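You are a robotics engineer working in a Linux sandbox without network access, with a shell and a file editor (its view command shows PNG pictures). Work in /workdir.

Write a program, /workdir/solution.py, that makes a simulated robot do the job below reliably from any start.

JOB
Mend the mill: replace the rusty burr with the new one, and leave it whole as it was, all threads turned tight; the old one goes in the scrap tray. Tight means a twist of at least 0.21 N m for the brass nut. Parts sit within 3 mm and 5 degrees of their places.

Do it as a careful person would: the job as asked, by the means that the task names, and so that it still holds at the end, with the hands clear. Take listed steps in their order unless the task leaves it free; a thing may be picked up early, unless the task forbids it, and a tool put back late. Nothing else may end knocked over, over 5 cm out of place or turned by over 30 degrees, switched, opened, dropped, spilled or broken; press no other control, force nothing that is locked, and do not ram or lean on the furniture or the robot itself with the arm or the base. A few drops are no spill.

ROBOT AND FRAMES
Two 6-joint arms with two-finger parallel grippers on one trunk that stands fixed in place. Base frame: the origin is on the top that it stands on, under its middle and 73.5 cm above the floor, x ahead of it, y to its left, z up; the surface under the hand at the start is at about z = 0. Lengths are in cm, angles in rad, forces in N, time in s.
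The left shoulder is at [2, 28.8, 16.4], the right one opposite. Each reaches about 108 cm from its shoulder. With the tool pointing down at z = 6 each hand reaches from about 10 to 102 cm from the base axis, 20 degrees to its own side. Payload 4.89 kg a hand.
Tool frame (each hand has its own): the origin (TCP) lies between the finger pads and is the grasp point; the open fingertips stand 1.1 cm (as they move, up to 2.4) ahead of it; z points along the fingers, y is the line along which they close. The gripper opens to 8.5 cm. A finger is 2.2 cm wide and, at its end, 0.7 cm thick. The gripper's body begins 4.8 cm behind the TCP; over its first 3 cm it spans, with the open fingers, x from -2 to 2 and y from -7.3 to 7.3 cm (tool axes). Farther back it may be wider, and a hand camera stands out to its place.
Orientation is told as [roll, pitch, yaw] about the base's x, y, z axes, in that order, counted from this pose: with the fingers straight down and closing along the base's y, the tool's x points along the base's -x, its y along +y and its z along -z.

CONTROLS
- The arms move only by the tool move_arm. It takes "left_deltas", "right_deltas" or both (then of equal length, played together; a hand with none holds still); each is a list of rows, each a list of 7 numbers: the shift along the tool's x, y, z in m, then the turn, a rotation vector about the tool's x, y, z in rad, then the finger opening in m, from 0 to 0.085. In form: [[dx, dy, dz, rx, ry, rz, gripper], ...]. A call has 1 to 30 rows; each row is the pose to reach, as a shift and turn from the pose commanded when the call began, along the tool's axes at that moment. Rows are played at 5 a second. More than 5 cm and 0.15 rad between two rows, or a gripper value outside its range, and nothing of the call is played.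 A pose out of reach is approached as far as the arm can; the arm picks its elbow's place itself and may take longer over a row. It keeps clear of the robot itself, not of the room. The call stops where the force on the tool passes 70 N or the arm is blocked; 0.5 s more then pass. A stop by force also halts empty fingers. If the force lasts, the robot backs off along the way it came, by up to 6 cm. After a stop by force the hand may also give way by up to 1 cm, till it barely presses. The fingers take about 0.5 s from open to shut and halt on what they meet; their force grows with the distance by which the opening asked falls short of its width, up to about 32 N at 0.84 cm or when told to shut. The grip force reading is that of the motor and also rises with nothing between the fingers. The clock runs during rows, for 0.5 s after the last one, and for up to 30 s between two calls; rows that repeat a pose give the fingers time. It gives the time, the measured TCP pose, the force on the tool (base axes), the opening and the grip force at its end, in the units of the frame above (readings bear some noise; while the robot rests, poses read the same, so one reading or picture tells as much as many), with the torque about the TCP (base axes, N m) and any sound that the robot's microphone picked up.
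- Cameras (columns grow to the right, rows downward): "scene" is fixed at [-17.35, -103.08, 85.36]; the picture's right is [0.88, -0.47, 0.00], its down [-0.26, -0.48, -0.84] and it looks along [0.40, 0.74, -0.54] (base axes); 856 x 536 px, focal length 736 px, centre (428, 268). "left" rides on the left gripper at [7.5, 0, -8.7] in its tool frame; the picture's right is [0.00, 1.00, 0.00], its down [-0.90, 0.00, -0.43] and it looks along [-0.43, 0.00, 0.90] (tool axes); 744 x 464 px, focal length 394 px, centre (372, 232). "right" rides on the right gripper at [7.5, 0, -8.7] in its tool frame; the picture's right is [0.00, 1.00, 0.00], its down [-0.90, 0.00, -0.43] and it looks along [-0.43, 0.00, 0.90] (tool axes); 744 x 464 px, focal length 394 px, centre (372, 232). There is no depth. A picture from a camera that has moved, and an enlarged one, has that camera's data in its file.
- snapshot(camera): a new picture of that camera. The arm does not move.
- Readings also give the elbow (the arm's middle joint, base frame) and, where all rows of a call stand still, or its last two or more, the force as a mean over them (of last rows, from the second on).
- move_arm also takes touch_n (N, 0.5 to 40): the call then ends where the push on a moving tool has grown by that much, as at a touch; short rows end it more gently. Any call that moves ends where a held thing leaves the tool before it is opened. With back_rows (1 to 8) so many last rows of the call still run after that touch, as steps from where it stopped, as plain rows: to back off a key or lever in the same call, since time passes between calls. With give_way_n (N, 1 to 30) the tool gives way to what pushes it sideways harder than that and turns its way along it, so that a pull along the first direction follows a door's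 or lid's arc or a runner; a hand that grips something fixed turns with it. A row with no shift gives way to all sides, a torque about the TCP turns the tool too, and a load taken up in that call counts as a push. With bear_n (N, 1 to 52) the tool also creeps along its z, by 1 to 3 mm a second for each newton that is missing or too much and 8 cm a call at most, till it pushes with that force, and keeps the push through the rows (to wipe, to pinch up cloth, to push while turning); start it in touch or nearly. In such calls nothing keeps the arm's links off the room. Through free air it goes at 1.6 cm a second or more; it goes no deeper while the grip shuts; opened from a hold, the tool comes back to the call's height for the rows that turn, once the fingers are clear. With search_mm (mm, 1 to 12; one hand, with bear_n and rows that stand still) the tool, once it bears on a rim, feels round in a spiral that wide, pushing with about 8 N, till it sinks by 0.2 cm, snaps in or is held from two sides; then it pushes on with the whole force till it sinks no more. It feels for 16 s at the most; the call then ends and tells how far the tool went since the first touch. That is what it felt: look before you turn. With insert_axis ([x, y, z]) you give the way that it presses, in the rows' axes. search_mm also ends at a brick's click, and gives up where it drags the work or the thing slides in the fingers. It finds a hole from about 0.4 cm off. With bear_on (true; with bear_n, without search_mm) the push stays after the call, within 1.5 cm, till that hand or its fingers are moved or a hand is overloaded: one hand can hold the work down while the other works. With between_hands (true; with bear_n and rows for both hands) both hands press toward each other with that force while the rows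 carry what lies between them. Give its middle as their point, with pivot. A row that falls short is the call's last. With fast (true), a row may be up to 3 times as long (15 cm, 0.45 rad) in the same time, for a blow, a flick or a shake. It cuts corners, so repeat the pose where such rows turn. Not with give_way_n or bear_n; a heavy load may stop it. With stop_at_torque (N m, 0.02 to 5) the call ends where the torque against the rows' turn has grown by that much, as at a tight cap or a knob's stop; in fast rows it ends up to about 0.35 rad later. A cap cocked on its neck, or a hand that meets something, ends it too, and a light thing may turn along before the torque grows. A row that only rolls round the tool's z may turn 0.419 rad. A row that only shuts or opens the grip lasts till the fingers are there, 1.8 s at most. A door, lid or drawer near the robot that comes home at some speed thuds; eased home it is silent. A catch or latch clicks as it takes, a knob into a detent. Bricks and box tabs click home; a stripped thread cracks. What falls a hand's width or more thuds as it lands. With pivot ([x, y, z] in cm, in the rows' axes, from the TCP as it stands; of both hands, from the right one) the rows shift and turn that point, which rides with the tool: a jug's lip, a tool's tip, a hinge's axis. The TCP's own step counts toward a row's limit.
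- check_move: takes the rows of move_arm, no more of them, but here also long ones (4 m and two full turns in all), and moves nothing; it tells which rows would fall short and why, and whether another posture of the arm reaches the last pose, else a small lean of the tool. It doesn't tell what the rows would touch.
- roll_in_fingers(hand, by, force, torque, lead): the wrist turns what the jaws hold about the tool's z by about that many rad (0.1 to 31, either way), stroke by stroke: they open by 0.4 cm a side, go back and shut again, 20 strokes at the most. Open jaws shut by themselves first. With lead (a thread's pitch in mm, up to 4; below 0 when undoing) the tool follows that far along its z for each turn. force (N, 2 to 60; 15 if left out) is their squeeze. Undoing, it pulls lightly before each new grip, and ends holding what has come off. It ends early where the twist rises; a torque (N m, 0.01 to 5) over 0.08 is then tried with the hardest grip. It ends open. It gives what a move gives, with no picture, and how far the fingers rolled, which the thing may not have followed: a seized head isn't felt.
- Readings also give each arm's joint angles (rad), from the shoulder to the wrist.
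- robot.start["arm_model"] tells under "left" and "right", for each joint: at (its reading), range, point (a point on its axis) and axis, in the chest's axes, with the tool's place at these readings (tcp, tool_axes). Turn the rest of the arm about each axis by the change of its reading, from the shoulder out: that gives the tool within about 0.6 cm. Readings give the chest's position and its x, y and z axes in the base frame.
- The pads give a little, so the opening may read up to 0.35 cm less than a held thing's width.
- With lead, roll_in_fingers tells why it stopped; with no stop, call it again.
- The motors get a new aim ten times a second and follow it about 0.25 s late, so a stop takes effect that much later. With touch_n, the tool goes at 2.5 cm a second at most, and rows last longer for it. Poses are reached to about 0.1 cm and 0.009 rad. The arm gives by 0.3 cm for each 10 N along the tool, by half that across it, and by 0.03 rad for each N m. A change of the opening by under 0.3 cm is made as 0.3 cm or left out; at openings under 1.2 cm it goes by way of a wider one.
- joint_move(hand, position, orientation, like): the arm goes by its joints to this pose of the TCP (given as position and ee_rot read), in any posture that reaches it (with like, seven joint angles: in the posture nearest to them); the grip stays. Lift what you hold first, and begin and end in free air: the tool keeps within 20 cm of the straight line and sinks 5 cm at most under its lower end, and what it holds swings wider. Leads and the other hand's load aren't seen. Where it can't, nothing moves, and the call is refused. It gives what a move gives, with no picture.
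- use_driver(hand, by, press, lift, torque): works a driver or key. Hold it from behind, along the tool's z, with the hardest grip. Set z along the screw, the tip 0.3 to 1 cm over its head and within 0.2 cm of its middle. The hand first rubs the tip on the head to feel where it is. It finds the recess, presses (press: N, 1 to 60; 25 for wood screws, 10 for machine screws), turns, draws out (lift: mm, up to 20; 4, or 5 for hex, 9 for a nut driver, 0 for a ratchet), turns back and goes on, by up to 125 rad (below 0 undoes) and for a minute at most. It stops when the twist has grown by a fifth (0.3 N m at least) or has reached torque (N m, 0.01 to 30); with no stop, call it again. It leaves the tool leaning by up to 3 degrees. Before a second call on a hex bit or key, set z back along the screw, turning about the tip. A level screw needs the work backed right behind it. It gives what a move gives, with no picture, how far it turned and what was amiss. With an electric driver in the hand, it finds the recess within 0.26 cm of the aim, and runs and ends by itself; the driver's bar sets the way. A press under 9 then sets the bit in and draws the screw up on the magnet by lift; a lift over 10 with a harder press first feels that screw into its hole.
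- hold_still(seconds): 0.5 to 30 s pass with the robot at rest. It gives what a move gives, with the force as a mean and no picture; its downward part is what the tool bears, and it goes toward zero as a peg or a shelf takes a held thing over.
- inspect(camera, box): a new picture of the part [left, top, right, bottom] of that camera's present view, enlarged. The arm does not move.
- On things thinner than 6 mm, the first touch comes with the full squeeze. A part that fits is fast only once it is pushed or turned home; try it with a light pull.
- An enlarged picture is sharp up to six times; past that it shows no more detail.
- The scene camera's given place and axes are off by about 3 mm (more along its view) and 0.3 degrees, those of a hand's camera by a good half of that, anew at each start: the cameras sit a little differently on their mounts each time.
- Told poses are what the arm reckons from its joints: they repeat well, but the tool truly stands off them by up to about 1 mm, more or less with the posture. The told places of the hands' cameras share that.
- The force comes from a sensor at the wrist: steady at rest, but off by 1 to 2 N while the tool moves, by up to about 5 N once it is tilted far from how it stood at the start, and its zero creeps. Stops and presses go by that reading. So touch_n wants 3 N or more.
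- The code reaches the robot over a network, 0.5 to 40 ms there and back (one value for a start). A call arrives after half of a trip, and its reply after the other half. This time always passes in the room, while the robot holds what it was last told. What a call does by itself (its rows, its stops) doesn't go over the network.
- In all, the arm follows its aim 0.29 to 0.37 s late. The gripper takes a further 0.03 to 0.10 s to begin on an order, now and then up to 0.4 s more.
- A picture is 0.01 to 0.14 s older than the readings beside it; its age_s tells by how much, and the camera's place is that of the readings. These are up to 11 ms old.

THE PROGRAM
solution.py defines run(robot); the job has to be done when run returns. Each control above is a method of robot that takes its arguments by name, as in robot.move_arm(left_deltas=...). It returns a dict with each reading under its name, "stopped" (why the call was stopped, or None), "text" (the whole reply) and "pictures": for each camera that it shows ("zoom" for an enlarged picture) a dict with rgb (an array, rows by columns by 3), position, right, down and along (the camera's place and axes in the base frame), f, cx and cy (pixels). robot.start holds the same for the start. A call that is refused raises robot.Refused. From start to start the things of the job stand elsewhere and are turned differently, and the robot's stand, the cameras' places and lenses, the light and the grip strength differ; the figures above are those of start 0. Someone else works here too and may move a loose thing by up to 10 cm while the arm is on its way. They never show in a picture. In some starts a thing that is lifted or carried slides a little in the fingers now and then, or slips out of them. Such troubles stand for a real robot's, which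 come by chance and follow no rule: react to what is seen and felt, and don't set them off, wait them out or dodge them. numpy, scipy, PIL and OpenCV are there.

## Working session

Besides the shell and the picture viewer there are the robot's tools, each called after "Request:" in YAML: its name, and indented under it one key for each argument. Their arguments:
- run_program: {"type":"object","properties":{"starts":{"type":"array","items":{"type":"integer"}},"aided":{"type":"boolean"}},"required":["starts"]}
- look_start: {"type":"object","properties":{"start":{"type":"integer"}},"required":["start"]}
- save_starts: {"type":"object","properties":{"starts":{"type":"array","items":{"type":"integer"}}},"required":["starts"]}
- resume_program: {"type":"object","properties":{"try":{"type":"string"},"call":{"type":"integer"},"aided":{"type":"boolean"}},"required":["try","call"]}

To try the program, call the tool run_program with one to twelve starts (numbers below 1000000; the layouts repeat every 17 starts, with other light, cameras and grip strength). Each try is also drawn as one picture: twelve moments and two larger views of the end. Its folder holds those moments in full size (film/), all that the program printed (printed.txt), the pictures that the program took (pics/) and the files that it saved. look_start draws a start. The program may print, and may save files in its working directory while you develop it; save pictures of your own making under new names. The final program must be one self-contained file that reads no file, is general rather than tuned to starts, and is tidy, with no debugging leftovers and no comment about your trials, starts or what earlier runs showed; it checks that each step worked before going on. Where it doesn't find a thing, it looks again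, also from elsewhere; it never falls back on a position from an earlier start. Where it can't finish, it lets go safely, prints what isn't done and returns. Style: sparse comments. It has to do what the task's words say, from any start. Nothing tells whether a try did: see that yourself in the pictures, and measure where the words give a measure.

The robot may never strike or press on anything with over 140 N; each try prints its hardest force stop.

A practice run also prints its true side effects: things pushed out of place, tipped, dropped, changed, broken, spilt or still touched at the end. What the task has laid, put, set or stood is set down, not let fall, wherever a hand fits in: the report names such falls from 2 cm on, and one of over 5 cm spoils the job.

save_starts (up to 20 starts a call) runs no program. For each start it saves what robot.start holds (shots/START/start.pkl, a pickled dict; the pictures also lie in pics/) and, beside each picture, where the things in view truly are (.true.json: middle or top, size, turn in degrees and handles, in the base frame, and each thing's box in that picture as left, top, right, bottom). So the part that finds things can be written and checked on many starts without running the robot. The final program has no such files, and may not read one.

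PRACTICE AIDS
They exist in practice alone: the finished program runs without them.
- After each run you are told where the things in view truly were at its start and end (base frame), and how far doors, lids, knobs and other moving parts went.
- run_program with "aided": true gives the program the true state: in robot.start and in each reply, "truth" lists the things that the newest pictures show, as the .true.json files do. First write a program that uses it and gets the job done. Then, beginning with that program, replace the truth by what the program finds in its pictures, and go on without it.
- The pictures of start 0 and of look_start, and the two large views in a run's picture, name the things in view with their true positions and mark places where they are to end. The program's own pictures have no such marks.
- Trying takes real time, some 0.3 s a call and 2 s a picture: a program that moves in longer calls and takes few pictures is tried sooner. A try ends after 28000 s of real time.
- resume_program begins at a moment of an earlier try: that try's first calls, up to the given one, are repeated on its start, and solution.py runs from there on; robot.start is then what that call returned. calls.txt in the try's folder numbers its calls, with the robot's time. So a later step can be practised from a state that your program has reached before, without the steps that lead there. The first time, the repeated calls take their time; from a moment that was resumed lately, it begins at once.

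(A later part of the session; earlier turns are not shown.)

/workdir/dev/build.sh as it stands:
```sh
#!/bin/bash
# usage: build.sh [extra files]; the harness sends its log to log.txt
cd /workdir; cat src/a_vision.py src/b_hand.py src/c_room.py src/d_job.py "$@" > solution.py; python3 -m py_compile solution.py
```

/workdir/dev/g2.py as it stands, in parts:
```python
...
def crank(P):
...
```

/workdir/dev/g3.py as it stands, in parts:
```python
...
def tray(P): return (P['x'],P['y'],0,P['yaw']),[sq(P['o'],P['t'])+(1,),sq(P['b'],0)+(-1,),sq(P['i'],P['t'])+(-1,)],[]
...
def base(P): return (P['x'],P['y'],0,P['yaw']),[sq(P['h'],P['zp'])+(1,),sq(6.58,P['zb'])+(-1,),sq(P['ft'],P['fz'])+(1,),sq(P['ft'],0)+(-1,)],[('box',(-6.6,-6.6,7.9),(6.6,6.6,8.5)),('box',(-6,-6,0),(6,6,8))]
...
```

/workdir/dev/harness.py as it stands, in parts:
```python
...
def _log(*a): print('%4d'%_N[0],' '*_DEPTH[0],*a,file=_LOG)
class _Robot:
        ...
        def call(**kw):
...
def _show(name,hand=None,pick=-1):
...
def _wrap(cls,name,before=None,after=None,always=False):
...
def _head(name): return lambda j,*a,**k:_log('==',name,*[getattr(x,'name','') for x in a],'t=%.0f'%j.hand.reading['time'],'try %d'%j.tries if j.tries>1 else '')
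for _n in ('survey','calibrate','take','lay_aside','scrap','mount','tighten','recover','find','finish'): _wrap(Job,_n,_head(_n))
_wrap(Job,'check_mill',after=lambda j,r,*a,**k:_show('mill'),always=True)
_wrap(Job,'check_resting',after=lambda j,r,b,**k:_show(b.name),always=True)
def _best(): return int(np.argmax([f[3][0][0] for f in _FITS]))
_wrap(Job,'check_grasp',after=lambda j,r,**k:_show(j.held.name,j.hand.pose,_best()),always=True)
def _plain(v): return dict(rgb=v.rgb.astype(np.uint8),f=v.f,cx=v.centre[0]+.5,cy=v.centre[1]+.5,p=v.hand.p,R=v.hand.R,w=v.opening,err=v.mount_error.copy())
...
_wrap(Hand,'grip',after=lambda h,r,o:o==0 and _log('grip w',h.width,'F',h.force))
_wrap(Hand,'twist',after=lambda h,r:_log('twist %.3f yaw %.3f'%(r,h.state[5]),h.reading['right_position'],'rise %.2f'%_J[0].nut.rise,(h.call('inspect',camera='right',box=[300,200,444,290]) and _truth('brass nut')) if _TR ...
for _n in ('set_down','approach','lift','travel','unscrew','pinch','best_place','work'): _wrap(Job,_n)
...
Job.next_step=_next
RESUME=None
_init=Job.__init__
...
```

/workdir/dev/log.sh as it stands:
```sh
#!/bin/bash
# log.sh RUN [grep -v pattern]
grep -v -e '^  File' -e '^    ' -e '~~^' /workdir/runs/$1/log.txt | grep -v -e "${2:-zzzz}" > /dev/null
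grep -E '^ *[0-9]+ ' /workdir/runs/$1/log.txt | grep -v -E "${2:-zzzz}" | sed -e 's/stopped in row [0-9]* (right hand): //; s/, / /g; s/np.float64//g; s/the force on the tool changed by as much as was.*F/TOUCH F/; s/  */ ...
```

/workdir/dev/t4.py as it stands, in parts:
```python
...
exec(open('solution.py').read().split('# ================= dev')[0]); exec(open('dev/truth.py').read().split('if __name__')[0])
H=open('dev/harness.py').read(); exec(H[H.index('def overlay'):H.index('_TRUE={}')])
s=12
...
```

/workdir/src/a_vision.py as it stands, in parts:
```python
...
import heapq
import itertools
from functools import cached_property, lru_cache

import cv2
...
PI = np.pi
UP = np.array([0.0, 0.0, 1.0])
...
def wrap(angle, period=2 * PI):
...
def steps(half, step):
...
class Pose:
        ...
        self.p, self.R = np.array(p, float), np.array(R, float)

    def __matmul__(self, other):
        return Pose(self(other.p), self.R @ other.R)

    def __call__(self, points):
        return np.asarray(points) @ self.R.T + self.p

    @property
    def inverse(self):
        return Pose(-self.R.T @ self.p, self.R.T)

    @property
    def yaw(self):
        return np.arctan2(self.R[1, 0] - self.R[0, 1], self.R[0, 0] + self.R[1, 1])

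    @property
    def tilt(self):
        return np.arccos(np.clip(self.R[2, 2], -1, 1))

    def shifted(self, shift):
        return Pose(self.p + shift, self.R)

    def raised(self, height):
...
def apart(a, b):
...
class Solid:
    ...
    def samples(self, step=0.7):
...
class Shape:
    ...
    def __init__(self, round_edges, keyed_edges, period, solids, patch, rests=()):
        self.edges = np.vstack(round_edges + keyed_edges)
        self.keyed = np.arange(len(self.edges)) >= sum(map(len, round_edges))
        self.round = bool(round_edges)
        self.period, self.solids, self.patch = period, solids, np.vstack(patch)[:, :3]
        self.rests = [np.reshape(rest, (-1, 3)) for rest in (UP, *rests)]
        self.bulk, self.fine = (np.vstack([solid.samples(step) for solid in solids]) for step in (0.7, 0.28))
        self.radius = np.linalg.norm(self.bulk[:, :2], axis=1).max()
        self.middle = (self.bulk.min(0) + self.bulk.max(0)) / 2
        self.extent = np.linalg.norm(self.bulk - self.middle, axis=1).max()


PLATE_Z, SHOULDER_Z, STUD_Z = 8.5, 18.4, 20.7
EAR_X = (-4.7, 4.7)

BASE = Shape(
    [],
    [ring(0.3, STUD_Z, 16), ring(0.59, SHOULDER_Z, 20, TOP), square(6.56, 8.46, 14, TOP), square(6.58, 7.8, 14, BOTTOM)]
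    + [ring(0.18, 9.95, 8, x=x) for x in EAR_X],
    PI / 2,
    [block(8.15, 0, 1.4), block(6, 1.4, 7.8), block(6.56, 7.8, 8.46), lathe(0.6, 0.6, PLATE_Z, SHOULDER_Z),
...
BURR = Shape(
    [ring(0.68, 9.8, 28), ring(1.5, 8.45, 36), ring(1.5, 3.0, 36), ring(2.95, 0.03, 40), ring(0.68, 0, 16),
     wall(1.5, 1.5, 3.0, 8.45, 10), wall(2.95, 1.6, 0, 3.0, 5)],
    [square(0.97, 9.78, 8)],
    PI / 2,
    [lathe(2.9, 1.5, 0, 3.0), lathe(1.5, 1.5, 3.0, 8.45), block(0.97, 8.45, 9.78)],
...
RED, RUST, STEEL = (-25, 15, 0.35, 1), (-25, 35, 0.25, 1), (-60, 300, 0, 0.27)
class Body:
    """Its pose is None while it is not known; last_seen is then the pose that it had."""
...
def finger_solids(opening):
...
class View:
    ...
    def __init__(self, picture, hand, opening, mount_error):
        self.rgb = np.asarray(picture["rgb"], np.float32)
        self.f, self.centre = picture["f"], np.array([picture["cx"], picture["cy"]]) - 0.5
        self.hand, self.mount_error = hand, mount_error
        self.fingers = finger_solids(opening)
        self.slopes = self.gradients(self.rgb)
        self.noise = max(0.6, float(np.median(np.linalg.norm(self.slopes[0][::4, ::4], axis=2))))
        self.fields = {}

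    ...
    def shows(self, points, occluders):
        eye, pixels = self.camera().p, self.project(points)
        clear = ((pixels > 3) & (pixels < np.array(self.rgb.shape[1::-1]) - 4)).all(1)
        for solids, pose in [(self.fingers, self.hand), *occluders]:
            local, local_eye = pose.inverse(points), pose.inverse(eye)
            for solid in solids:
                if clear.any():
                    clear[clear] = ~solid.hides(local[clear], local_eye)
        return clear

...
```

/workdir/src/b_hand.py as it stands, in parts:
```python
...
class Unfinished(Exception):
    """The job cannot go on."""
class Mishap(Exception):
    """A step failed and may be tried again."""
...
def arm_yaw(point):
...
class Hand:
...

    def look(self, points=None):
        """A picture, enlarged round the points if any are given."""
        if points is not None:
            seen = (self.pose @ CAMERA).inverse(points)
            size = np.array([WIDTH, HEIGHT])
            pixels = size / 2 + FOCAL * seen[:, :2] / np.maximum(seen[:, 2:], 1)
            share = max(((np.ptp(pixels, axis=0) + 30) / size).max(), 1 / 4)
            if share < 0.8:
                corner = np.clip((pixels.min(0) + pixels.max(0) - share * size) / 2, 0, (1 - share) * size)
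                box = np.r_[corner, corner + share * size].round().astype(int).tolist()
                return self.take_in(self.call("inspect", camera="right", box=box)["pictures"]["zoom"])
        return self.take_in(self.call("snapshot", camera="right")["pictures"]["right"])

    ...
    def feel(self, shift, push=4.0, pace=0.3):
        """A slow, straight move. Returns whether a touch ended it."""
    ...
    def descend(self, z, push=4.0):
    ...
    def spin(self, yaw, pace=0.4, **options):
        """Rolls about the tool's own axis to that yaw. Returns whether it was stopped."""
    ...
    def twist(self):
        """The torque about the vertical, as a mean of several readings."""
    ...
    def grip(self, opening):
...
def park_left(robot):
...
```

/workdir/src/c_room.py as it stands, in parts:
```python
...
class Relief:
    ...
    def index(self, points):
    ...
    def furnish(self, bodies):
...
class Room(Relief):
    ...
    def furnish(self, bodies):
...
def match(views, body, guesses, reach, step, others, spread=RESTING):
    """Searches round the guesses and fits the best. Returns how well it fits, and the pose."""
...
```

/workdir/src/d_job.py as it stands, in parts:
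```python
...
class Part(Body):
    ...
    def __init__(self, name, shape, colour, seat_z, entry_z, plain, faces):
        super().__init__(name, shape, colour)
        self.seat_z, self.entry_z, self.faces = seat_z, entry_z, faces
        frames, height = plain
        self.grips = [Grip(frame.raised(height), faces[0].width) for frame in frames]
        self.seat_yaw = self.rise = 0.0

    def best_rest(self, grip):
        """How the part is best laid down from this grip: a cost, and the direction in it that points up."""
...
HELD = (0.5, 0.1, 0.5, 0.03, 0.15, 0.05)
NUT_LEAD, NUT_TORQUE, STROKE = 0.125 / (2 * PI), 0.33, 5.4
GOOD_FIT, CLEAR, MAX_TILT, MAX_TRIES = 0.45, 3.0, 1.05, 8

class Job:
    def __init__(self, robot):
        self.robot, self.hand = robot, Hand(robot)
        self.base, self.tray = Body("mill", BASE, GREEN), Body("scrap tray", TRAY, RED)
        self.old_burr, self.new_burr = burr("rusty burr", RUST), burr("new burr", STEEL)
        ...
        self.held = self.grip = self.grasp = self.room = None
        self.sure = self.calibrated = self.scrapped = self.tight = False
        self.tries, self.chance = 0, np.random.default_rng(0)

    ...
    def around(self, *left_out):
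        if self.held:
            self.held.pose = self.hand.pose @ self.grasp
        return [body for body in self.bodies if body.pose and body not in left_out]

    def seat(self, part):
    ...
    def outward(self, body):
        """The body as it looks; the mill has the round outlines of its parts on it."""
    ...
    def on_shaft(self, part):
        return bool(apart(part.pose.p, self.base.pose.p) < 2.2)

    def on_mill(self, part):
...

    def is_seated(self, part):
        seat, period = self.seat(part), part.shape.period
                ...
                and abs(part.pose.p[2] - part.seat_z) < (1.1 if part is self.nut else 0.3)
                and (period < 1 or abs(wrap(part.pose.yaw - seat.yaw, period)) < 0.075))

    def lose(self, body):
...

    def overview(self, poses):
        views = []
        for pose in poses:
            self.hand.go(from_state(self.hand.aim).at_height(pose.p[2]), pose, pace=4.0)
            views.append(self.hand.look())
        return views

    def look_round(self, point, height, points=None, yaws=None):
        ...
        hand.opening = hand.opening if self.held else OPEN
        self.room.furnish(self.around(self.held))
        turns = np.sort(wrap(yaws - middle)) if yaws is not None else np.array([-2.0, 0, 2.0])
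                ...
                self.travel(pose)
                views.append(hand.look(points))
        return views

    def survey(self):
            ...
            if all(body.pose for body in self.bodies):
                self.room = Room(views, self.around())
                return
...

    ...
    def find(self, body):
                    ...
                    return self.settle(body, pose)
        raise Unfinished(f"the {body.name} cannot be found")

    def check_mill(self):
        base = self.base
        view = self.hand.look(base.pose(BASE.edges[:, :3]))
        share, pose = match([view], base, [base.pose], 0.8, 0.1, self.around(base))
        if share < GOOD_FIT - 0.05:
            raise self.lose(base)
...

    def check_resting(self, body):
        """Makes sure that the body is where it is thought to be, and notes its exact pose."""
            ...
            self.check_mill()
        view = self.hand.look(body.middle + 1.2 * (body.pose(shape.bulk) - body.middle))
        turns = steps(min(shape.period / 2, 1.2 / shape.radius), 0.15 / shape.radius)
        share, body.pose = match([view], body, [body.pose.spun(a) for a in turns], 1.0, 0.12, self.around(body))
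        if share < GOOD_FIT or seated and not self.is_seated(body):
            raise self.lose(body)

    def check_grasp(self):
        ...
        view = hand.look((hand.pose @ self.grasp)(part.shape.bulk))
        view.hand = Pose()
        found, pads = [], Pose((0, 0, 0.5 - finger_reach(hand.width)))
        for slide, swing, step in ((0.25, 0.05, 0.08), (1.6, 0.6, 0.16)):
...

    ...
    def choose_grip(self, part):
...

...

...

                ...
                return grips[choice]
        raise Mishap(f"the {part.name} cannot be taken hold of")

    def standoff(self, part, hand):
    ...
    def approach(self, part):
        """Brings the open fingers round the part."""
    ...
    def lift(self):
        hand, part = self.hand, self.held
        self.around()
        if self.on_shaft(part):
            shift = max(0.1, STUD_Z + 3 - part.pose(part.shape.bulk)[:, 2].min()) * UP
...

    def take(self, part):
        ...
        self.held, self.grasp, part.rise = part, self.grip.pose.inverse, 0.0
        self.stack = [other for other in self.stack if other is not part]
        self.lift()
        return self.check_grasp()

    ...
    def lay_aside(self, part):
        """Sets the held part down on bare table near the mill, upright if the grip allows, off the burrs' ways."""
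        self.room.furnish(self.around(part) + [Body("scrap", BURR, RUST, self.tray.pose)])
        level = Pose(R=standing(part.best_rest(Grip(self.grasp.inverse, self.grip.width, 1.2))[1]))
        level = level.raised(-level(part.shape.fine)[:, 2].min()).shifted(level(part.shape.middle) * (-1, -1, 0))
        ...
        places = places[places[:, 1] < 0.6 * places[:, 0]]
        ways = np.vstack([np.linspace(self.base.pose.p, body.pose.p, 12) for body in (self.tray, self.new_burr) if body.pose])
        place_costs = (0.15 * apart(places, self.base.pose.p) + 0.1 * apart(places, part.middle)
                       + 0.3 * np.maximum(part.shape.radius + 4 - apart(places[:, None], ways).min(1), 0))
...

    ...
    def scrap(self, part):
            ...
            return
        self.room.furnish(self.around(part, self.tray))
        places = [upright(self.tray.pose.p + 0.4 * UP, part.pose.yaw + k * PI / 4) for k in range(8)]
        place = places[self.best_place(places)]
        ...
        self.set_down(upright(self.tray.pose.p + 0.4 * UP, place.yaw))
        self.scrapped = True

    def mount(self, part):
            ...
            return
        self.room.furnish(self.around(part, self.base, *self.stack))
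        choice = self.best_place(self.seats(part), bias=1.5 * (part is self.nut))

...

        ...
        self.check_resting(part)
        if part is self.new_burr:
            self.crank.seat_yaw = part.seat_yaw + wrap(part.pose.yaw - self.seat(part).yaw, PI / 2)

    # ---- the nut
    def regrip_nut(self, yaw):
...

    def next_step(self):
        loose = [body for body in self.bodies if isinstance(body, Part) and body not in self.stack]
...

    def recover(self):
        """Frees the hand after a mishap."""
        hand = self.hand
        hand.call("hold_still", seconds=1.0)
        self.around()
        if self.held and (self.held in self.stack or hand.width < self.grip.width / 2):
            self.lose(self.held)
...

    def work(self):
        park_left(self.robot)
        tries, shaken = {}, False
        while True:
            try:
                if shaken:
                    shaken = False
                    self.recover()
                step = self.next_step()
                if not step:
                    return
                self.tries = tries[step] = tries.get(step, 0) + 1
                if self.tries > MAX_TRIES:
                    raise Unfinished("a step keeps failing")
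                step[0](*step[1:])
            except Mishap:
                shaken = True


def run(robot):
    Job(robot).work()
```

```bash
cd /workdir; python3 - <<'E'
p='src/a_vision.py'; s=open(p).read()
s=s.replace('''        self.bulk, self.fine = (np.vstack([solid.samples(step) for solid in solids]) for step in (0.7, 0.28))
''','''        self.bulk = np.vstack([solid.samples(0.7) for solid in solids])
''')
s=s.replace('''        self.extent = np.linalg.norm(self.bulk - self.middle, axis=1).max()
''','''        self.extent = np.linalg.norm(self.bulk - self.middle, axis=1).max()

    @cached_property
    def fine(self):
        return np.vstack([solid.samples(0.28) for solid in self.solids])
''')
s=s.replace('''        self.fingers = finger_solids(opening)
''','''        self.in_front = [(finger_solids(opening), hand)]
''')
s=s.replace("for solids, pose in [(self.fingers, self.hand), *occluders]:","for solids, pose in [*self.in_front, *occluders]:")
s=s.replace('''    @property
    def middle(self):
        return self.pose(self.shape.middle)
''','''    @property
    def place(self):
        return (self.pose or self.last_seen).p

    @property
    def middle(self):
        return self.pose(self.shape.middle)
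''')
open(p,'w').write(s)

p='src/d_job.py'; s=open(p).read()
def rep(a,b,n=1):
    global s
    assert s.count(a)>=1,a
    s=s.replace(a,b)
rep('''        self.seat_yaw = self.rise = 0.0
''','''        self.seat_yaw = self.rise = 0.0
        self.trapped = False
''')
rep("self.sure = self.calibrated = self.scrapped = self.tight = False","self.sure = self.calibrated = self.tight = self.verified = False")
rep('''        if self.held:
            self.held.pose = self.hand.pose @ self.grasp
        return [body for body in self.bodies if body.pose and body not in left_out]
''','''        return [body for body in self.bodies if body.pose and body not in (self.held, *left_out)]

    def track_held(self):
        if self.held:
            self.held.pose = self.hand.pose @ self.grasp
''')
rep("self.around(self.held)","self.around()")
rep('''        return bool(apart(part.pose.p, self.base.pose.p) < 2.2)''','''        return bool(apart(part.place, self.base.place) < 2.2)''')
rep('''    def is_seated(self, part):''','''    def is_scrapped(self):
        if not (self.tray.pose and self.old_burr.pose) or self.held is self.old_burr:
            return False
        points = (self.tray.pose.inverse @ self.old_burr.pose)(BURR.bulk)
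        return np.abs(points[:, :2]).max() < 6.2 and points[:, 2].min() < 1 and np.ptp(points[:, :2], axis=0).max() < 11

    def is_seated(self, part, yaw_slack=0.075):''')
rep("period)) < 0.075))","period)) < yaw_slack))")
rep('''    def overview(self, poses):''','''    def look(self, points=None):
        view = self.hand.look(points)
        if self.held:
            view.in_front.append((self.held.shape.solids, view.hand @ self.grasp))
        return view

    def overview(self, poses):''')
rep("views.append(self.hand.look())","views.append(self.look())")
rep("views.append(hand.look(points))","views.append(self.look(points))")
rep('''        raise Unfinished(f"the {body.name} cannot be found")
''','''        if body not in (self.spacer, self.nut) or self.hopper not in self.stack:
            raise Unfinished(f"the {body.name} cannot be found")
        body.trapped = True
''')
rep('''        view = self.hand.look(base.pose(BASE.edges[:, :3]))
        share, pose = match([view], base, [base.pose], 0.8, 0.1, self.around(base))
''','''        whole, others = self.outward(base), self.around(base, *[part for part in self.stack if part.shape.round])
        view = self.look(base.pose(whole.shape.edges[:, :3]))
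        found = [match([view], whole, [base.pose], reach, 0.1, others) for reach in (0, 0.8)]
        share, pose = found[found[1][0] > 1.15 * found[0][0]]
''') if False else None
rep('''        view = self.hand.look(base.pose(BASE.edges[:, :3]))
        share, pose = match([view], base, [base.pose], 0.8, 0.1, self.around(base))
''','''        whole, others = self.outward(base), self.around(base, *[part for part in self.stack if part.shape.round])
        view = self.look(base.pose(whole.shape.edges[:, :3]))
        stayed, moved = (match([view], whole, [base.pose], reach, 0.1, others) for reach in (0, 0.8))
        share, pose = moved if moved[0] > 1.15 * stayed[0] else stayed
''')
rep('''        view = self.hand.look(body.middle + 1.2 * (body.pose(shape.bulk) - body.middle))
        turns = steps(min(shape.period / 2, 1.2 / shape.radius), 0.15 / shape.radius)
''','''        view = self.look(body.middle + 1.2 * (body.pose(shape.bulk) - body.middle))
        turns = steps(min(shape.period / 2, 1.2 / shape.radius), 0.15 / shape.radius)
''')
rep("seated and not self.is_seated(body):","seated and not self.is_seated(body, 0.075 if body is self.crank else 0.2):")
rep("        view.hand = Pose()\n","        view.hand, view.in_front = Pose(), [(finger_solids(hand.width), Pose())]\n")
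rep('''        hand, part = self.hand, self.held
        self.around()
''','''        hand, part = self.hand, self.held
        self.track_held()
''')
rep('''        hand.call("hold_still", seconds=1.0)
        self.around()
''','''        hand.call("hold_still", seconds=1.0)
        self.track_held()
''')
rep('''        raise Mishap(f"the {part.name} cannot be taken hold of")
''','''        part.trapped = self.hopper in self.stack and self.on_mill(part) and not seated
        raise Mishap(f"the {part.name} cannot be taken hold of")
''')
rep('''        self.stack = [other for other in self.stack if other is not part]
''','''        self.stack = [other for other in self.stack if other is not part]
        self.tight &= part is not self.nut
''')
rep('''        self.room.furnish(self.around(part) + [Body("scrap", BURR, RUST, self.tray.pose)])
''','''        self.track_held()
        self.room.furnish(self.around() + [Body("scrap", BURR, RUST, Pose(self.tray.place))])
''')
rep('''np.vstack([np.linspace(self.base.pose.p, body.pose.p, 12) for body in (self.tray, self.new_burr) if body.pose])''','''np.vstack([np.linspace(self.base.place, body.place, 12) for body in (self.tray, self.new_burr)])''')
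rep("0.15 * apart(places, self.base.pose.p)","0.15 * apart(places, self.base.place)")
rep("        self.room.furnish(self.around(part, self.tray))\n","        self.room.furnish(self.around(self.tray))\n")
rep("        self.room.furnish(self.around(part, self.base, *self.stack))\n","        self.room.furnish(self.around(self.base, *self.stack))\n")
rep("        self.scrapped = True\n","")
rep('''        if part is self.new_burr:
            self.crank.seat_yaw = part.seat_yaw + wrap(part.pose.yaw - self.seat(part).yaw, PI / 2)
''','')
i=s.index("    def next_step(self):")
s=s[:i]+'''    def verify(self):
        for body in (self.old_burr, self.crank):
            self.look_round(body.middle, 17, yaws=np.array([arm_yaw(body.middle)]))
            self.check_resting(body)
        self.verified = True

    def next_step(self):
        loose = [body for body in self.bodies if isinstance(body, Part) and body not in self.stack]
        trapped = [part for part in loose if part.trapped]
        lost = [body for body in self.bodies if not body.pose and body not in trapped]
        coming = self.wanted[len(self.stack):][:1] if self.stack == self.wanted[:len(self.stack)] else None
        if not self.room:
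            return self.survey,
        if not self.calibrated:
            return self.calibrate,
        if lost:
            return self.find, lost[0]
        if self.held:
            return self.lay_aside, self.held
        if trapped and self.hopper in self.stack:
            return self.take, self.stack[-1]
        if trapped:
            trapped[0].trapped = False
            trapped[0].lose()
            return self.find, trapped[0]
        strays = [part for part in loose if self.on_mill(part) and [part] != coming]
        if strays or coming is None:
            part = (strays or self.stack)[-1]
            return self.scrap if part is self.old_burr else self.take, part
        if not self.is_scrapped():
            return self.scrap, self.old_burr
        if coming:
            return self.mount, coming[0]
        if not self.tight:
            return self.tighten, self.nut
        if not self.verified:
            return self.verify,

'''+s[s.index("    def recover(self):"):s.index("    def work(self):")]+'''    def work(self):
        tries, trouble = {}, None
        while True:
            try:
                if trouble:
                    self.recover()
                step = self.next_step()
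                if not step:
                    return
                self.tries = tries[step] = tries.get(step, 0) + 1
                if self.tries > MAX_TRIES:
                    raise Unfinished(trouble or "a step does not take")
                trouble = None
                step[0](*step[1:])
            except (Mishap, self.robot.Refused) as mishap:
                tries[None] = tries.get(None, 0) + 1
                if tries[None] > MAX_MISHAPS:
                    raise Unfinished(mishap)
                trouble = mishap

    def withdraw(self):
        """Sets down what is still held, and takes the hand clear."""
        hand = self.hand
        for step in (lambda: self.lay_aside(self.held), lambda: hand.descend(0.0)):
            with suppress(Mishap, self.robot.Refused):
                if self.held:
                    step()
        with suppress(Mishap, self.robot.Refused):
            hand.grip(max(hand.opening, hand.width + 1.5))
            hand.feel(max(0.1, 38 - hand.aim[2]) * UP, push=20, pace=1.0)

    def undone(self):
        missing = [f"the {part.name} is not fitted" for part in self.wanted if part not in self.stack]
        return (missing + ["the rusty burr is not in the tray"] * (not self.is_scrapped())
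                + ["the nut is not tightened on the new burr"] * (not self.tight))


def run(robot):
    job = Job(robot)
    park_left(robot)
    try:
        job.work()
    except Unfinished as reason:
        print(f"Not done, as {reason}:", "; ".join(job.undone()) or "the last check")
    finally:
        job.withdraw()
'''
rep("GOOD_FIT, CLEAR, MAX_TILT, MAX_TRIES = 0.45, 3.0, 1.05, 8","GOOD_FIT, CLEAR, MAX_TILT = 0.45, 3.0, 1.05\nMAX_TRIES, MAX_MISHAPS = 8, 40")
rep("0.125 / (2 * PI), 0.33, 5.4","0.125 / (2 * PI), 0.28, 5.4")
open(p,'w').write(s)
p='src/a_vision.py'; s=open(p).read()
rep("import itertools\n","import itertools\nfrom contextlib import suppress\n")
open(p,'w').write(s)

p='dev/harness.py'; s=open(p).read()
rep("'recover','find','finish'","'recover','find','verify','withdraw'")
rep("_wrap(Job,'check_mill',after=lambda j,r,*a,**k:_show('mill'),always=True)","def _best(): return int(np.argmax([f[3][0][0] for f in _FITS]))\n_wrap(Job,'check_mill',after=lambda j,r,*a,**k:_show('mill',None,_best()),always=True)")
rep("h.reading['right_position'],'rise","h.reading['right_position'],'F',h.reading['right_contact_force'],'w',h.width,'g',h.reading['right_grasp_force'],'rise")
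rep("RESUME=None","""BREAKAWAY=True
def _breakaway(j,n=9):
    h=j.hand; j.regrip_nut(h.aim[5]-0.3 if h.aim[5]>1.5 else h.aim[5])
    _log('BREAKAWAY')
    for k in range(n): h.twist(); h.spin(h.aim[5]+0.07)
    h.twist()
if BREAKAWAY:
    _un=Job.unscrew
    def _un2(j): _breakaway(j); _un(j)
    Job.unscrew=_un2
    _ve=Job.verify
    def _ve2(j): _ve(j); j.approach(j.nut); _breakaway(j)
    Job.verify=_ve2
RESUME=None""")
open(p,'w').write(s)
E
grep -n "scrapped\|\.fingers" src/*.py dev/harness.py; dev/build.sh dev/harness.py
```

```text
src/d_job.py:136:    def is_scrapped(self):
src/d_job.py:628:        if not self.is_scrapped():
src/d_job.py:687:        return (missing + ["the rusty burr is not in the tray"] * (not self.is_scrapped())
```

Request:
run_program:
  starts: [22,3,5,7,9,11]
  aided: true

```text
start 22: the program ran to its end; ended at 729 s after 493 calls; force stops 0; side effects: none; picture: runs/024_start22/film.png
truly, at the start (base frame, cm): mill base middle [24.8, 7.6, 10.3], turned -143.0 degrees; new burr middle [46.9, 7.1, 4.9], turned 46.0 degrees; mill hopper middle [24.8, 7.6, 12.2], turned -143.0 degrees; mill crank middle [21.0, 4.7, 18.9], turned -143.0 degrees; spacer middle [24.8, 7.6, 18.8], turned -143.0 degrees; brass nut middle [24.8, 7.6, 20.1], turned -143.0 degrees; rusty burr middle [24.8, 7.6, 13.4], turned -143.0 degrees; mill scrap top [36.1, -24.2, 0.4], turned -77.0 degrees; scrap tray middle [36.1, -24.2, 1.4], turned -77.0 degrees; leaflet middle [64.1, 4.8, 13.3], turned -94.0 degrees
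truly, at the end (base frame, cm): mill base middle [24.8, 7.6, 10.3], turned -143.0 degrees; new burr middle [24.8, 7.6, 13.4], turned 37.0 degrees; mill hopper middle [24.8, 7.6, 12.2], turned -143.0 degrees; mill crank middle [21.0, 4.8, 18.9], turned -144.0 degrees; spacer middle [24.9, 7.6, 18.8], turned -103.0 degrees; brass nut middle [24.8, 7.6, 20.1], turned -136.0 degrees; rusty burr middle [36.0, -24.2, 5.3], turned -143.0 degrees; mill scrap top [36.1, -24.2, 0.4], turned -77.0 degrees

start 3: the program ran to its end; ended at 915 s after 598 calls; force stops 0; side effects: none; picture: runs/024_start3/film.png
truly, at the start (base frame, cm): mill base middle [38.5, 16.4, 10.3], turned -66.0 degrees; new burr middle [23.2, -0.8, 4.9], turned -173.0 degrees; mill hopper middle [38.5, 16.4, 12.2], turned -66.0 degrees; mill crank middle [40.5, 12.0, 18.9], turned -66.0 degrees; spacer middle [38.5, 16.4, 18.8], turned -66.0 degrees; brass nut middle [38.5, 16.4, 20.1], turned -66.0 degrees; rusty burr middle [38.5, 16.4, 13.4], turned -66.0 degrees; mill scrap top [42.6, -13.2, 0.4], turned -89.0 degrees; scrap tray middle [42.6, -13.2, 1.4], turned -89.0 degrees
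truly, at the end (base frame, cm): mill base middle [38.5, 16.4, 10.3], turned -66.0 degrees; new burr middle [38.5, 16.4, 13.4], turned -154.0 degrees; mill hopper middle [38.5, 16.4, 12.2], turned -66.0 degrees; mill crank middle [40.5, 12.1, 18.9], turned -66.0 degrees; spacer middle [38.5, 16.5, 18.8], turned -70.0 degrees; brass nut middle [38.5, 16.4, 20.1], turned -60.0 degrees; rusty burr middle [42.6, -13.1, 5.3], turned -66.0 degrees; mill scrap top [42.6, -13.2, 0.4], turned -89.0 degrees; leaflet middle [65.8, 8.1, 13.3], turned -92.0 degrees

start 5: the program ran to its end; ended at 738 s after 479 calls; force stops 0; side effects: none; picture: runs/024_start5/film.png
truly, at the start (base frame, cm): mill base middle [24.8, 7.6, 10.3], turned -143.0 degrees; new burr middle [46.9, 7.2, 4.9], turned 46.0 degrees; mill hopper middle [24.8, 7.6, 12.2], turned -143.0 degrees; mill crank middle [21.0, 4.7, 18.9], turned -143.0 degrees; spacer middle [24.8, 7.6, 18.8], turned -143.0 degrees; brass nut middle [24.8, 7.6, 20.1], turned -143.0 degrees; rusty burr middle [24.8, 7.6, 13.4], turned -143.0 degrees; mill scrap top [36.1, -24.2, 0.4], turned -77.0 degrees; leaflet middle [64.1, 4.8, 13.3], turned -94.0 degrees; scrap tray middle [36.1, -24.2, 1.4], turned -77.0 degrees
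truly, at the end (base frame, cm): mill base middle [24.7, 7.6, 10.3], turned -143.0 degrees; new burr middle [24.7, 7.6, 13.4], turned 36.0 degrees; mill hopper middle [24.7, 7.6, 12.2], turned -143.0 degrees; mill crank middle [20.9, 4.8, 18.9], turned -144.0 degrees; spacer middle [24.8, 7.6, 18.8], turned -101.0 degrees; brass nut middle [24.8, 7.6, 20.1], turned -159.0 degrees; rusty burr middle [36.1, -24.3, 5.3], turned -143.0 degrees; mill scrap top [36.1, -24.2, 0.4], turned -77.0 degrees

start 7: the program ran to its end; ended at 821 s after 587 calls; force stops 0; side effects: none; picture: runs/024_start7/film.png
truly, at the start (base frame, cm): mill base middle [26.5, 14.9, 10.3], turned -90.0 degrees; new burr middle [28.3, -8.3, 4.9], turned -170.0 degrees; mill hopper middle [26.5, 14.9, 12.2], turned -90.0 degrees; mill crank middle [26.5, 10.1, 18.9], turned -91.0 degrees; spacer middle [26.5, 14.9, 18.8], turned -90.0 degrees; brass nut middle [26.5, 14.9, 20.1], turned -90.0 degrees; rusty burr middle [26.5, 14.9, 13.4], turned -90.0 degrees; mill scrap top [42.2, -23.0, 0.4], turned -62.0 degrees; leaflet middle [54.6, 16.8, 13.3], turned -84.0 degrees; scrap tray middle [42.2, -23.0, 1.4], turned -62.0 degrees
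truly, at the end (base frame, cm): mill base middle [26.5, 14.9, 10.3], turned -90.0 degrees; mill hopper middle [26.5, 14.9, 12.2], turned -91.0 degrees; mill crank middle [26.6, 10.0, 18.7], turned -89.0 degrees; spacer middle [26.5, 14.9, 18.9], turned -158.0 degrees; brass nut middle [27.0, 5.0, 0.9], turned 42.0 degrees; leaflet middle [54.6, 16.8, 13.3], turned -84.0 degrees
Not done, as out of reach: the brass nut is not fitted; the nut is not tightened on the new burr

start 9: the program ran to its end; ended at 751 s after 493 calls; force stops 0; side effects: none; picture: runs/024_start9/film.png
truly, at the start (base frame, cm): mill base middle [27.2, 0.5, 10.3], turned -93.0 degrees; new burr middle [34.7, -22.8, 4.9], turned -56.0 degrees; mill hopper middle [27.3, 0.5, 12.2], turned -93.0 degrees; mill crank middle [27.0, -4.3, 18.9], turned -93.0 degrees; spacer middle [27.3, 0.5, 18.8], turned -93.0 degrees; brass nut middle [27.3, 0.5, 20.1], turned -93.0 degrees; rusty burr middle [27.3, 0.5, 13.4], turned -93.0 degrees; mill scrap top [50.7, -1.3, 0.4], turned -151.0 degrees; leaflet middle [71.8, 0.5, 13.3], turned -91.0 degrees; scrap tray middle [50.7, -1.3, 1.4], turned -151.0 degrees
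truly, at the end (base frame, cm): mill base middle [27.2, 0.5, 10.3], turned -93.0 degrees; new burr middle [27.3, 0.5, 13.4], turned -3.0 degrees; mill hopper middle [27.3, 0.5, 12.2], turned -93.0 degrees; mill crank middle [27.0, -4.3, 18.9], turned -94.0 degrees; spacer middle [27.3, 0.5, 18.8], turned -146.0 degrees; brass nut middle [27.3, 0.5, 20.1], turned 74.0 degrees; rusty burr middle [50.8, -1.3, 5.3], turned -94.0 degrees; mill scrap top [50.7, -1.3, 0.4], turned -151.0 degrees; scrap tray middle [50.7, -1.3, 1.4], turned -151.0 degrees

start 11: the program ran to its end; ended at 168 s after 110 calls; force stops 0; side effects: none; picture: runs/024_start11/film.png
truly, at the start (base frame, cm): mill base middle [41.9, 12.0, 10.3], turned -133.0 degrees; new burr middle [37.9, -25.9, 4.9], turned 30.0 degrees; mill hopper middle [41.9, 12.0, 12.2], turned -133.0 degrees; mill crank middle [38.6, 8.5, 18.9], turned -134.0 degrees; spacer middle [41.9, 12.0, 18.8], turned -133.0 degrees; brass nut middle [41.9, 12.0, 20.1], turned -133.0 degrees; rusty burr middle [41.9, 12.0, 13.4], turned -133.0 degrees; mill scrap top [44.3, -9.3, 0.4], turned -61.0 degrees; scrap tray middle [44.3, -9.3, 1.4], turned -61.0 degrees; leaflet middle [66.9, 10.8, 13.3], turned -86.0 degrees
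truly, at the end (base frame, cm): mill base middle [41.9, 12.0, 10.3], turned -133.0 degrees; new burr middle [37.9, -25.9, 4.9], turned 30.0 degrees; mill hopper middle [41.9, 12.0, 12.2], turned -133.0 degrees; mill crank middle [38.6, 8.5, 18.9], turned -134.0 degrees; spacer middle [41.9, 12.0, 18.8], turned -133.0 degrees; brass nut middle [41.9, 12.0, 20.1], turned -133.0 degrees; rusty burr middle [41.9, 12.0, 13.4], turned -133.0 degrees; mill scrap top [44.3, -9.3, 0.4], turned -61.0 degrees; leaflet middle [66.9, 10.8, 13.3], turned -86.0 degrees; scrap tray middle [44.3, -9.3, 1.4], turned -61.0 degrees
Not done, as the rows must be a list of 1 to 30 entries: the new burr is not fitted; the rusty burr is not in the tray; the nut is not tightened on the new burr
```

```bash
cd /workdir; for s in 22 3 5 9; do echo S$s; dev/log.sh 024_start$s 'align|check ' 200 | grep -E '!!|guess|twist|left the|BREAK|end;|spare' | awk '/twist/{printf "%s(%s,%s) ", $3, $(NF-2), $NF; next} {print ""; print substr($0,1,120)}'; done; echo; dev/log.sh 024_start22 'align|check ' 200 | grep twist | sed -n '11,16p'; dev/log.sh 024_start11 zzz 140 | head -30
```

```text
S22

 26 !! take Refused the rows must be a list of 1 to 30 entries

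 36 !! take Refused the rows must be a list of 1 to 30 entries

 46 !! take Refused the rows must be a list of 1 to 30 entries

 60 BREAKAWAY
-0.035(y-143.0,z19.3) -0.022(y-138.0,z19.3) -0.023(y-134.0,z19.3) -0.020(y-130.0,z19.3) -0.015(y-126.0,z19.3) -0.015(y-122.0,z19.3) 0.000(y-118.0,z19.3) -0.018(y-114.0,z19.3) -0.015(y-110.0,z19.3) -0.018(y-106.0,z19.3) -0.022(y-114.0,z19.3) 0.085(y-121.0,z19.3) 0.145(y-128.0,z19.3) 0.145(y-130.0,z19.3) 0.102(y-130.0,z19.3) -0.018(y-130.0,z19.3) 0.147(y-130.0,z19.3) 0.280(y-134.0,z19.3) 0.285(y-136.0,z19.3) 
 489 end; tight True t=729 real 1126 s cpu 28 s
S3

 26 !! take Refused the rows must be a list of 1 to 30 entries

 37 !! take Refused the rows must be a list of 1 to 30 entries

 47 !! take Refused the rows must be a list of 1 to 30 entries

 57 !! take Refused the rows must be a list of 1 to 30 entries

 70 BREAKAWAY
0.003(y-66.0,z19.3) -0.020(y-62.0,z19.3) -0.013(y-58.0,z19.3) -0.018(y-54.0,z19.3) -0.020(y-50.0,z19.3) -0.013(y-46.0,z19.3) -0.010(y-41.0,z19.3) -0.010(y-37.0,z19.3) -0.015(y-33.0,z19.3) -0.005(y-29.0,z19.3) 
 310 !! check_resting Mishap the hopper is not where it was

 331 guess [38.6 16.3 12.2] t0 -> ok cpu 34

 366 !! mount Mishap the crank does not go home

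 392 !! mount Mishap the crank does not go home
-0.025(y-38.0,z19.3) 0.055(y-43.0,z19.3) 0.100(y-44.0,z19.3) 0.147(y-50.0,z19.3) 0.188(y-55.0,z19.3) 0.263(y-58.0,z19.3) 0.365(y-60.0,z19.3) 
 593 end; tight True t=914 real 1350 s cpu 39 s
S5

 26 !! take Refused the rows must be a list of 1 to 30 entries

 39 BREAKAWAY
0.010(y-143.0,z19.3) -0.028(y-139.0,z19.3) -0.035(y-135.0,z19.3) -0.030(y-131.0,z19.3) -0.017(y-127.0,z19.3) -0.018(y-123.0,z19.3) -0.022(y-119.0,z19.3) -0.022(y-115.0,z19.3) -0.015(y-111.0,z19.3) -0.028(y-107.0,z19.3) 
 274 !! check_resting Mishap the hopper is not where it was

 295 guess [24.8 7.6 12.2] t0 -> ok cpu 33
-0.045(y-137.0,z19.3) 0.092(y-144.0,z19.3) 0.080(y-147.0,z19.3) -0.043(y-147.0,z19.3) 0.115(y-151.0,z19.3) 0.258(y-157.0,z19.3) 0.325(y-159.0,z19.3) 
 477 end; tight True t=738 real 1041 s cpu 37 s
S9

 26 !! take Refused the rows must be a list of 1 to 30 entries

 36 !! take Refused the rows must be a list of 1 to 30 entries

 46 !! take Refused the rows must be a list of 1 to 30 entries

 56 !! take Refused the rows must be a list of 1 to 30 entries

 69 BREAKAWAY
0.055(y-93.0,z19.3) 0.030(y-92.0,z19.3) 0.025(y-89.0,z19.3) 0.013(y-85.0,z19.3) 0.010(y-81.0,z19.3) 0.003(y-77.0,z19.3) 0.007(y-73.0,z19.3) 0.018(y-69.0,z19.3) 0.017(y-65.0,z19.3) -0.010(y-61.0,z19.3) -0.022(y96.0,z19.3) 0.035(y90.0,z19.3) 0.085(y84.0,z19.3) 0.197(y79.0,z19.3) 0.280(y76.0,z19.3) 0.312(y74.0,z19.3) 
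 488 end; tight True t=751 real 1103 s cpu 25 s

 416 twist -0.022 yaw 3.451 [24.81 7.56 21.73] F [-0.2 0.8 0.4] w 3.16 g 40.4 rise 0.00 TRUE [24.8 7.6] y-114.0 t0 z19.3
 422 twist 0.085 yaw 3.337 [24.81 7.56 21.73] F [-0.1 0.0 0.6] w 3.16 g 40.5 rise 0.00 TRUE [24.8 7.6] y-121.0 t0 z19.3
 428 twist 0.145 yaw 3.218 [24.81 7.56 21.73] F [-0.4 -1.0 1.6] w 3.16 g 40.3 rise 0.00 TRUE [24.8 7.6] y-128.0 t0 z19.3
 434 twist 0.145 yaw 3.108 [24.81 7.56 21.73] F [-0.8 -0.8 1.1] w 3.16 g 40.8 rise 0.00 TRUE [24.8 7.6] y-130.0 t0 z19.3
 440 twist 0.102 yaw 2.998 [24.81 7.56 21.72] F [0.1 -0.2 0.8] w 3.16 g 40.7 rise 0.00 TRUE [24.8 7.6] y-130.0 t0 z19.3
 446 twist -0.018 yaw 2.871 [24.81 7.56 21.72] F [1.0 0.9 0.0] w 3.08 g 38.8 rise 0.00 TRUE [24.8 7.6] y-130.0 t0 z19.3
 1 == survey t=0 
 7 == calibrate t=8 
 19 mount [0.186 0.142 -0.054] [1.9 1.5 0.4] [0.87 0.95 0.91 0.87] [41.86 12.06 0.00] yaw 46.5 crank -133.7 TRUE [41.9 12.0] y-133.0 t0 z0.0
 19 == take brass nut t=36 
 22 mill q0.82 [41.87 12.05 0.00] y46.4 t0.0 TRUE [41.9 12.0] y-133.0 t0 z0.0 #0
 23 brass nut q0.73 [41.86 12.06 19.30] y57.8 t0.0 TRUE [41.9 12.0] y-133.0 t0 z19.3 #1
 24 align miss mm [0.1 -0.1 -0.3] mrad [-5 4 3]
 26 !! take Refused the rows must be a list of 1 to 30 entries
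 26 == recover t=46 
 29 == take brass nut t=53 try 2
 32 mill q0.82 [41.85 12.02 0.00] y46.4 t0.0 TRUE [41.9 12.0] y-133.0 t0 z0.0 #2
 33 brass nut q0.74 [41.85 12.02 19.30] y57.7 t0.0 TRUE [41.9 12.0] y-133.0 t0 z19.3 #3
 34 align miss mm [-0.4 -0.4 0.5] mrad [2 -3 2]
 36 !! take Refused the rows must be a list of 1 to 30 entries
 36 == recover t=61 try 2
 39 == take brass nut t=67 try 3
 42 mill q0.81 [41.89 12.05 0.01] y46.5 t0.0 TRUE [41.9 12.0] y-133.0 t0 z0.0 #4
 43 brass nut q0.73 [41.89 12.04 19.30] y35.2 t0.0 TRUE [41.9 12.0] y-133.0 t0 z19.3 #5
 44 align miss mm [0.5 0.6 0.1] mrad [0 -2 1]
 46 !! take Refused the rows must be a list of 1 to 30 entries
 46 == recover t=76 try 3
 49 == take brass nut t=82 try 4
 53 mill q0.81 [41.85 12.05 0.01] y46.7 t0.0 TRUE [41.9 12.0] y-133.0 t0 z0.0 #6
 54 brass nut q0.76 [41.86 12.06 19.30] y35.0 t0.0 TRUE [41.9 12.0] y-133.0 t0 z19.3 #7
 55 align miss mm [0.7 -0.2 -0.6] mrad [-6 -1 -5]
 57 !! take Refused the rows must be a list of 1 to 30 entries
 57 == recover t=95 try 4
 60 == take brass nut t=101 try 5
 63 mill q0.82 [41.90 12.06 0.01] y46.5 t0.0 TRUE [41.9 12.0] y-133.0 t0 z0.0 #8
 64 brass nut q0.75 [41.90 12.05 19.30] y35.2 t0.0 TRUE [41.9 12.0] y-133.0 t0 z19.3 #9
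```

```bash
cd /workdir; dev/log.sh 024_start7 'align|twist' 150 | grep -E '!!|==|guess|left the|spare|reach|check' | uniq -f1 | head -70
```

```text
 1 == survey t=0 
 7 == calibrate t=9 
 19 == take brass nut t=38 
 26 !! take Refused the rows must be a list of 1 to 30 entries
 26 == recover t=49 
 29 == take brass nut t=55 try 2
 36 !! take Refused the rows must be a list of 1 to 30 entries
 36 == recover t=62 try 2
 39 == take brass nut t=68 try 3
 46 !! take Refused the rows must be a list of 1 to 30 entries
 46 == recover t=78 try 3
 49 == take brass nut t=84 try 4
 56 !! take Refused the rows must be a list of 1 to 30 entries
 56 == recover t=95 try 4
 59 == take brass nut t=101 try 5
 179 == lay_aside brass nut t=254 
 188 == take spacer t=267 
 196 stop: the held thing left the tool; the commanded pose is now the [26.55 14.84 25.11] F [0.1 -0.1 -0.6] w 0.0
 196 !! lift Mishap the held thing left the tool; the commanded pose is now the measured one
 196 == recover t=279 
 200 == find spacer t=286 
 218 guess [26.5 14.9 18.8] t0 -> ok cpu 21
 218 == take spacer t=309 try 2
 227 == lay_aside spacer t=326 
 235 == take crank t=336 
 244 == lay_aside crank t=349 
 252 == take hopper t=360 
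 262 == lay_aside hopper t=380 
 268 !! set_down Mishap the hopper is not where it was
 268 == recover t=393 
 272 == find hopper t=400 
 290 guess [21.2 -14.4 4.8] t0 -> ok cpu 34
 290 == scrap rusty burr t=429 
 290 == take rusty burr t=429 
 310 == mount new burr t=464 
 310 == take new burr t=464 
 331 == mount hopper t=497 
 331 == take hopper t=497 
 352 == mount crank t=531 
 352 == take crank t=531 
 374 == mount spacer t=561 
 374 == take spacer t=561 
 394 == mount brass nut t=585 
 394 == take brass nut t=585 
 404 stop: the held thing left the tool; the commanded pose is now th ['heard: thud'] [22.56 5.68 26.47] F [-0.1 -0.4 -0.1] w 0.0
 404 !! travel Mishap the held thing left the tool; the commanded pose is now the measured one
 404 == recover t=599 
 408 == find brass nut t=606 
 418 check 1 : row 1 (row 1: the arm would meet the other arm; short by 3.6 cm and 0.035 rad; no clear posture reaches the last pose from here; it doe
 427 guess [18.8 15.2 9.9] t90 -> ok cpu 42
 427 == mount brass nut t=628 try 2
 427 == take brass nut t=628 try 2
 428 spare grip [1.60 -0.00 0.36] w 3.08 tilt in part 74 world 9 rest ((10.219991951816825) array([1.000000e+00 0.000000e+00 6.123234e-17]))
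 431 !! check_resting Mishap the brass nut is not where it was
 431 == recover t=639 try 2
 435 == find brass nut t=646 try 2
 436 check 2 : row 2 (row 2: the arm would meet the other arm; short by 3.1 cm and 0.419 rad; no clear posture reaches the last pose from here; it doe
 437 check 1 : row 1 (row 1: the arm would meet the other arm; short by 1.1 cm and 0.105 rad; no clear posture reaches the last pose from here; it doe
 438 check 2 : row 1 2 (row 1: the arm would meet the other arm; short by 0.6 cm and 0.105 rad; no clear posture reaches the last pose from here; it d
 455 stop: ['right hand out of reach approached as far as the arm can: row 13 (row 13: the arm would meet the other arm; short by 0.7 cm and 0.157 rad
 455 !! travel Mishap out of reach
 455 == recover t=668 try 2
 459 == find brass nut t=675 try 3
 460 check 1 : row 1 (row 1: the arm would meet the other arm; short by 5.1 cm and 0.471 rad; no clear posture reaches the last pose from here; it doe
 461 check 1 : row 1 (row 1: the arm would meet the other arm; short by 4.3 cm and 0.105 rad; no clear posture reaches the last pose from here; it doe
 462 check 1 : row 1 (row 1: the arm would meet the other arm; short by 5.9 cm and 0.838 rad; no clear posture reaches the last pose from here; it doe
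 478 check 2 : row 2 (row 2: the arm would meet the other arm; short by 1.9 cm and 0.401 rad; another posture of the arm reaches the last pose)
 479 check 2 : row 2 (row 2: the arm would meet the other arm; short by 1.2 cm and 0.192 rad; no clear posture reaches the last pose from here; it doe
 480 check 3 : row 3 (row 3: the arm would meet the other arm; short by 1.1 cm and 0.279 rad; no clear posture reaches the last pose from here; it doe
 483 guess [18.4 14.4 2.8] t90 -> ok cpu 47
```

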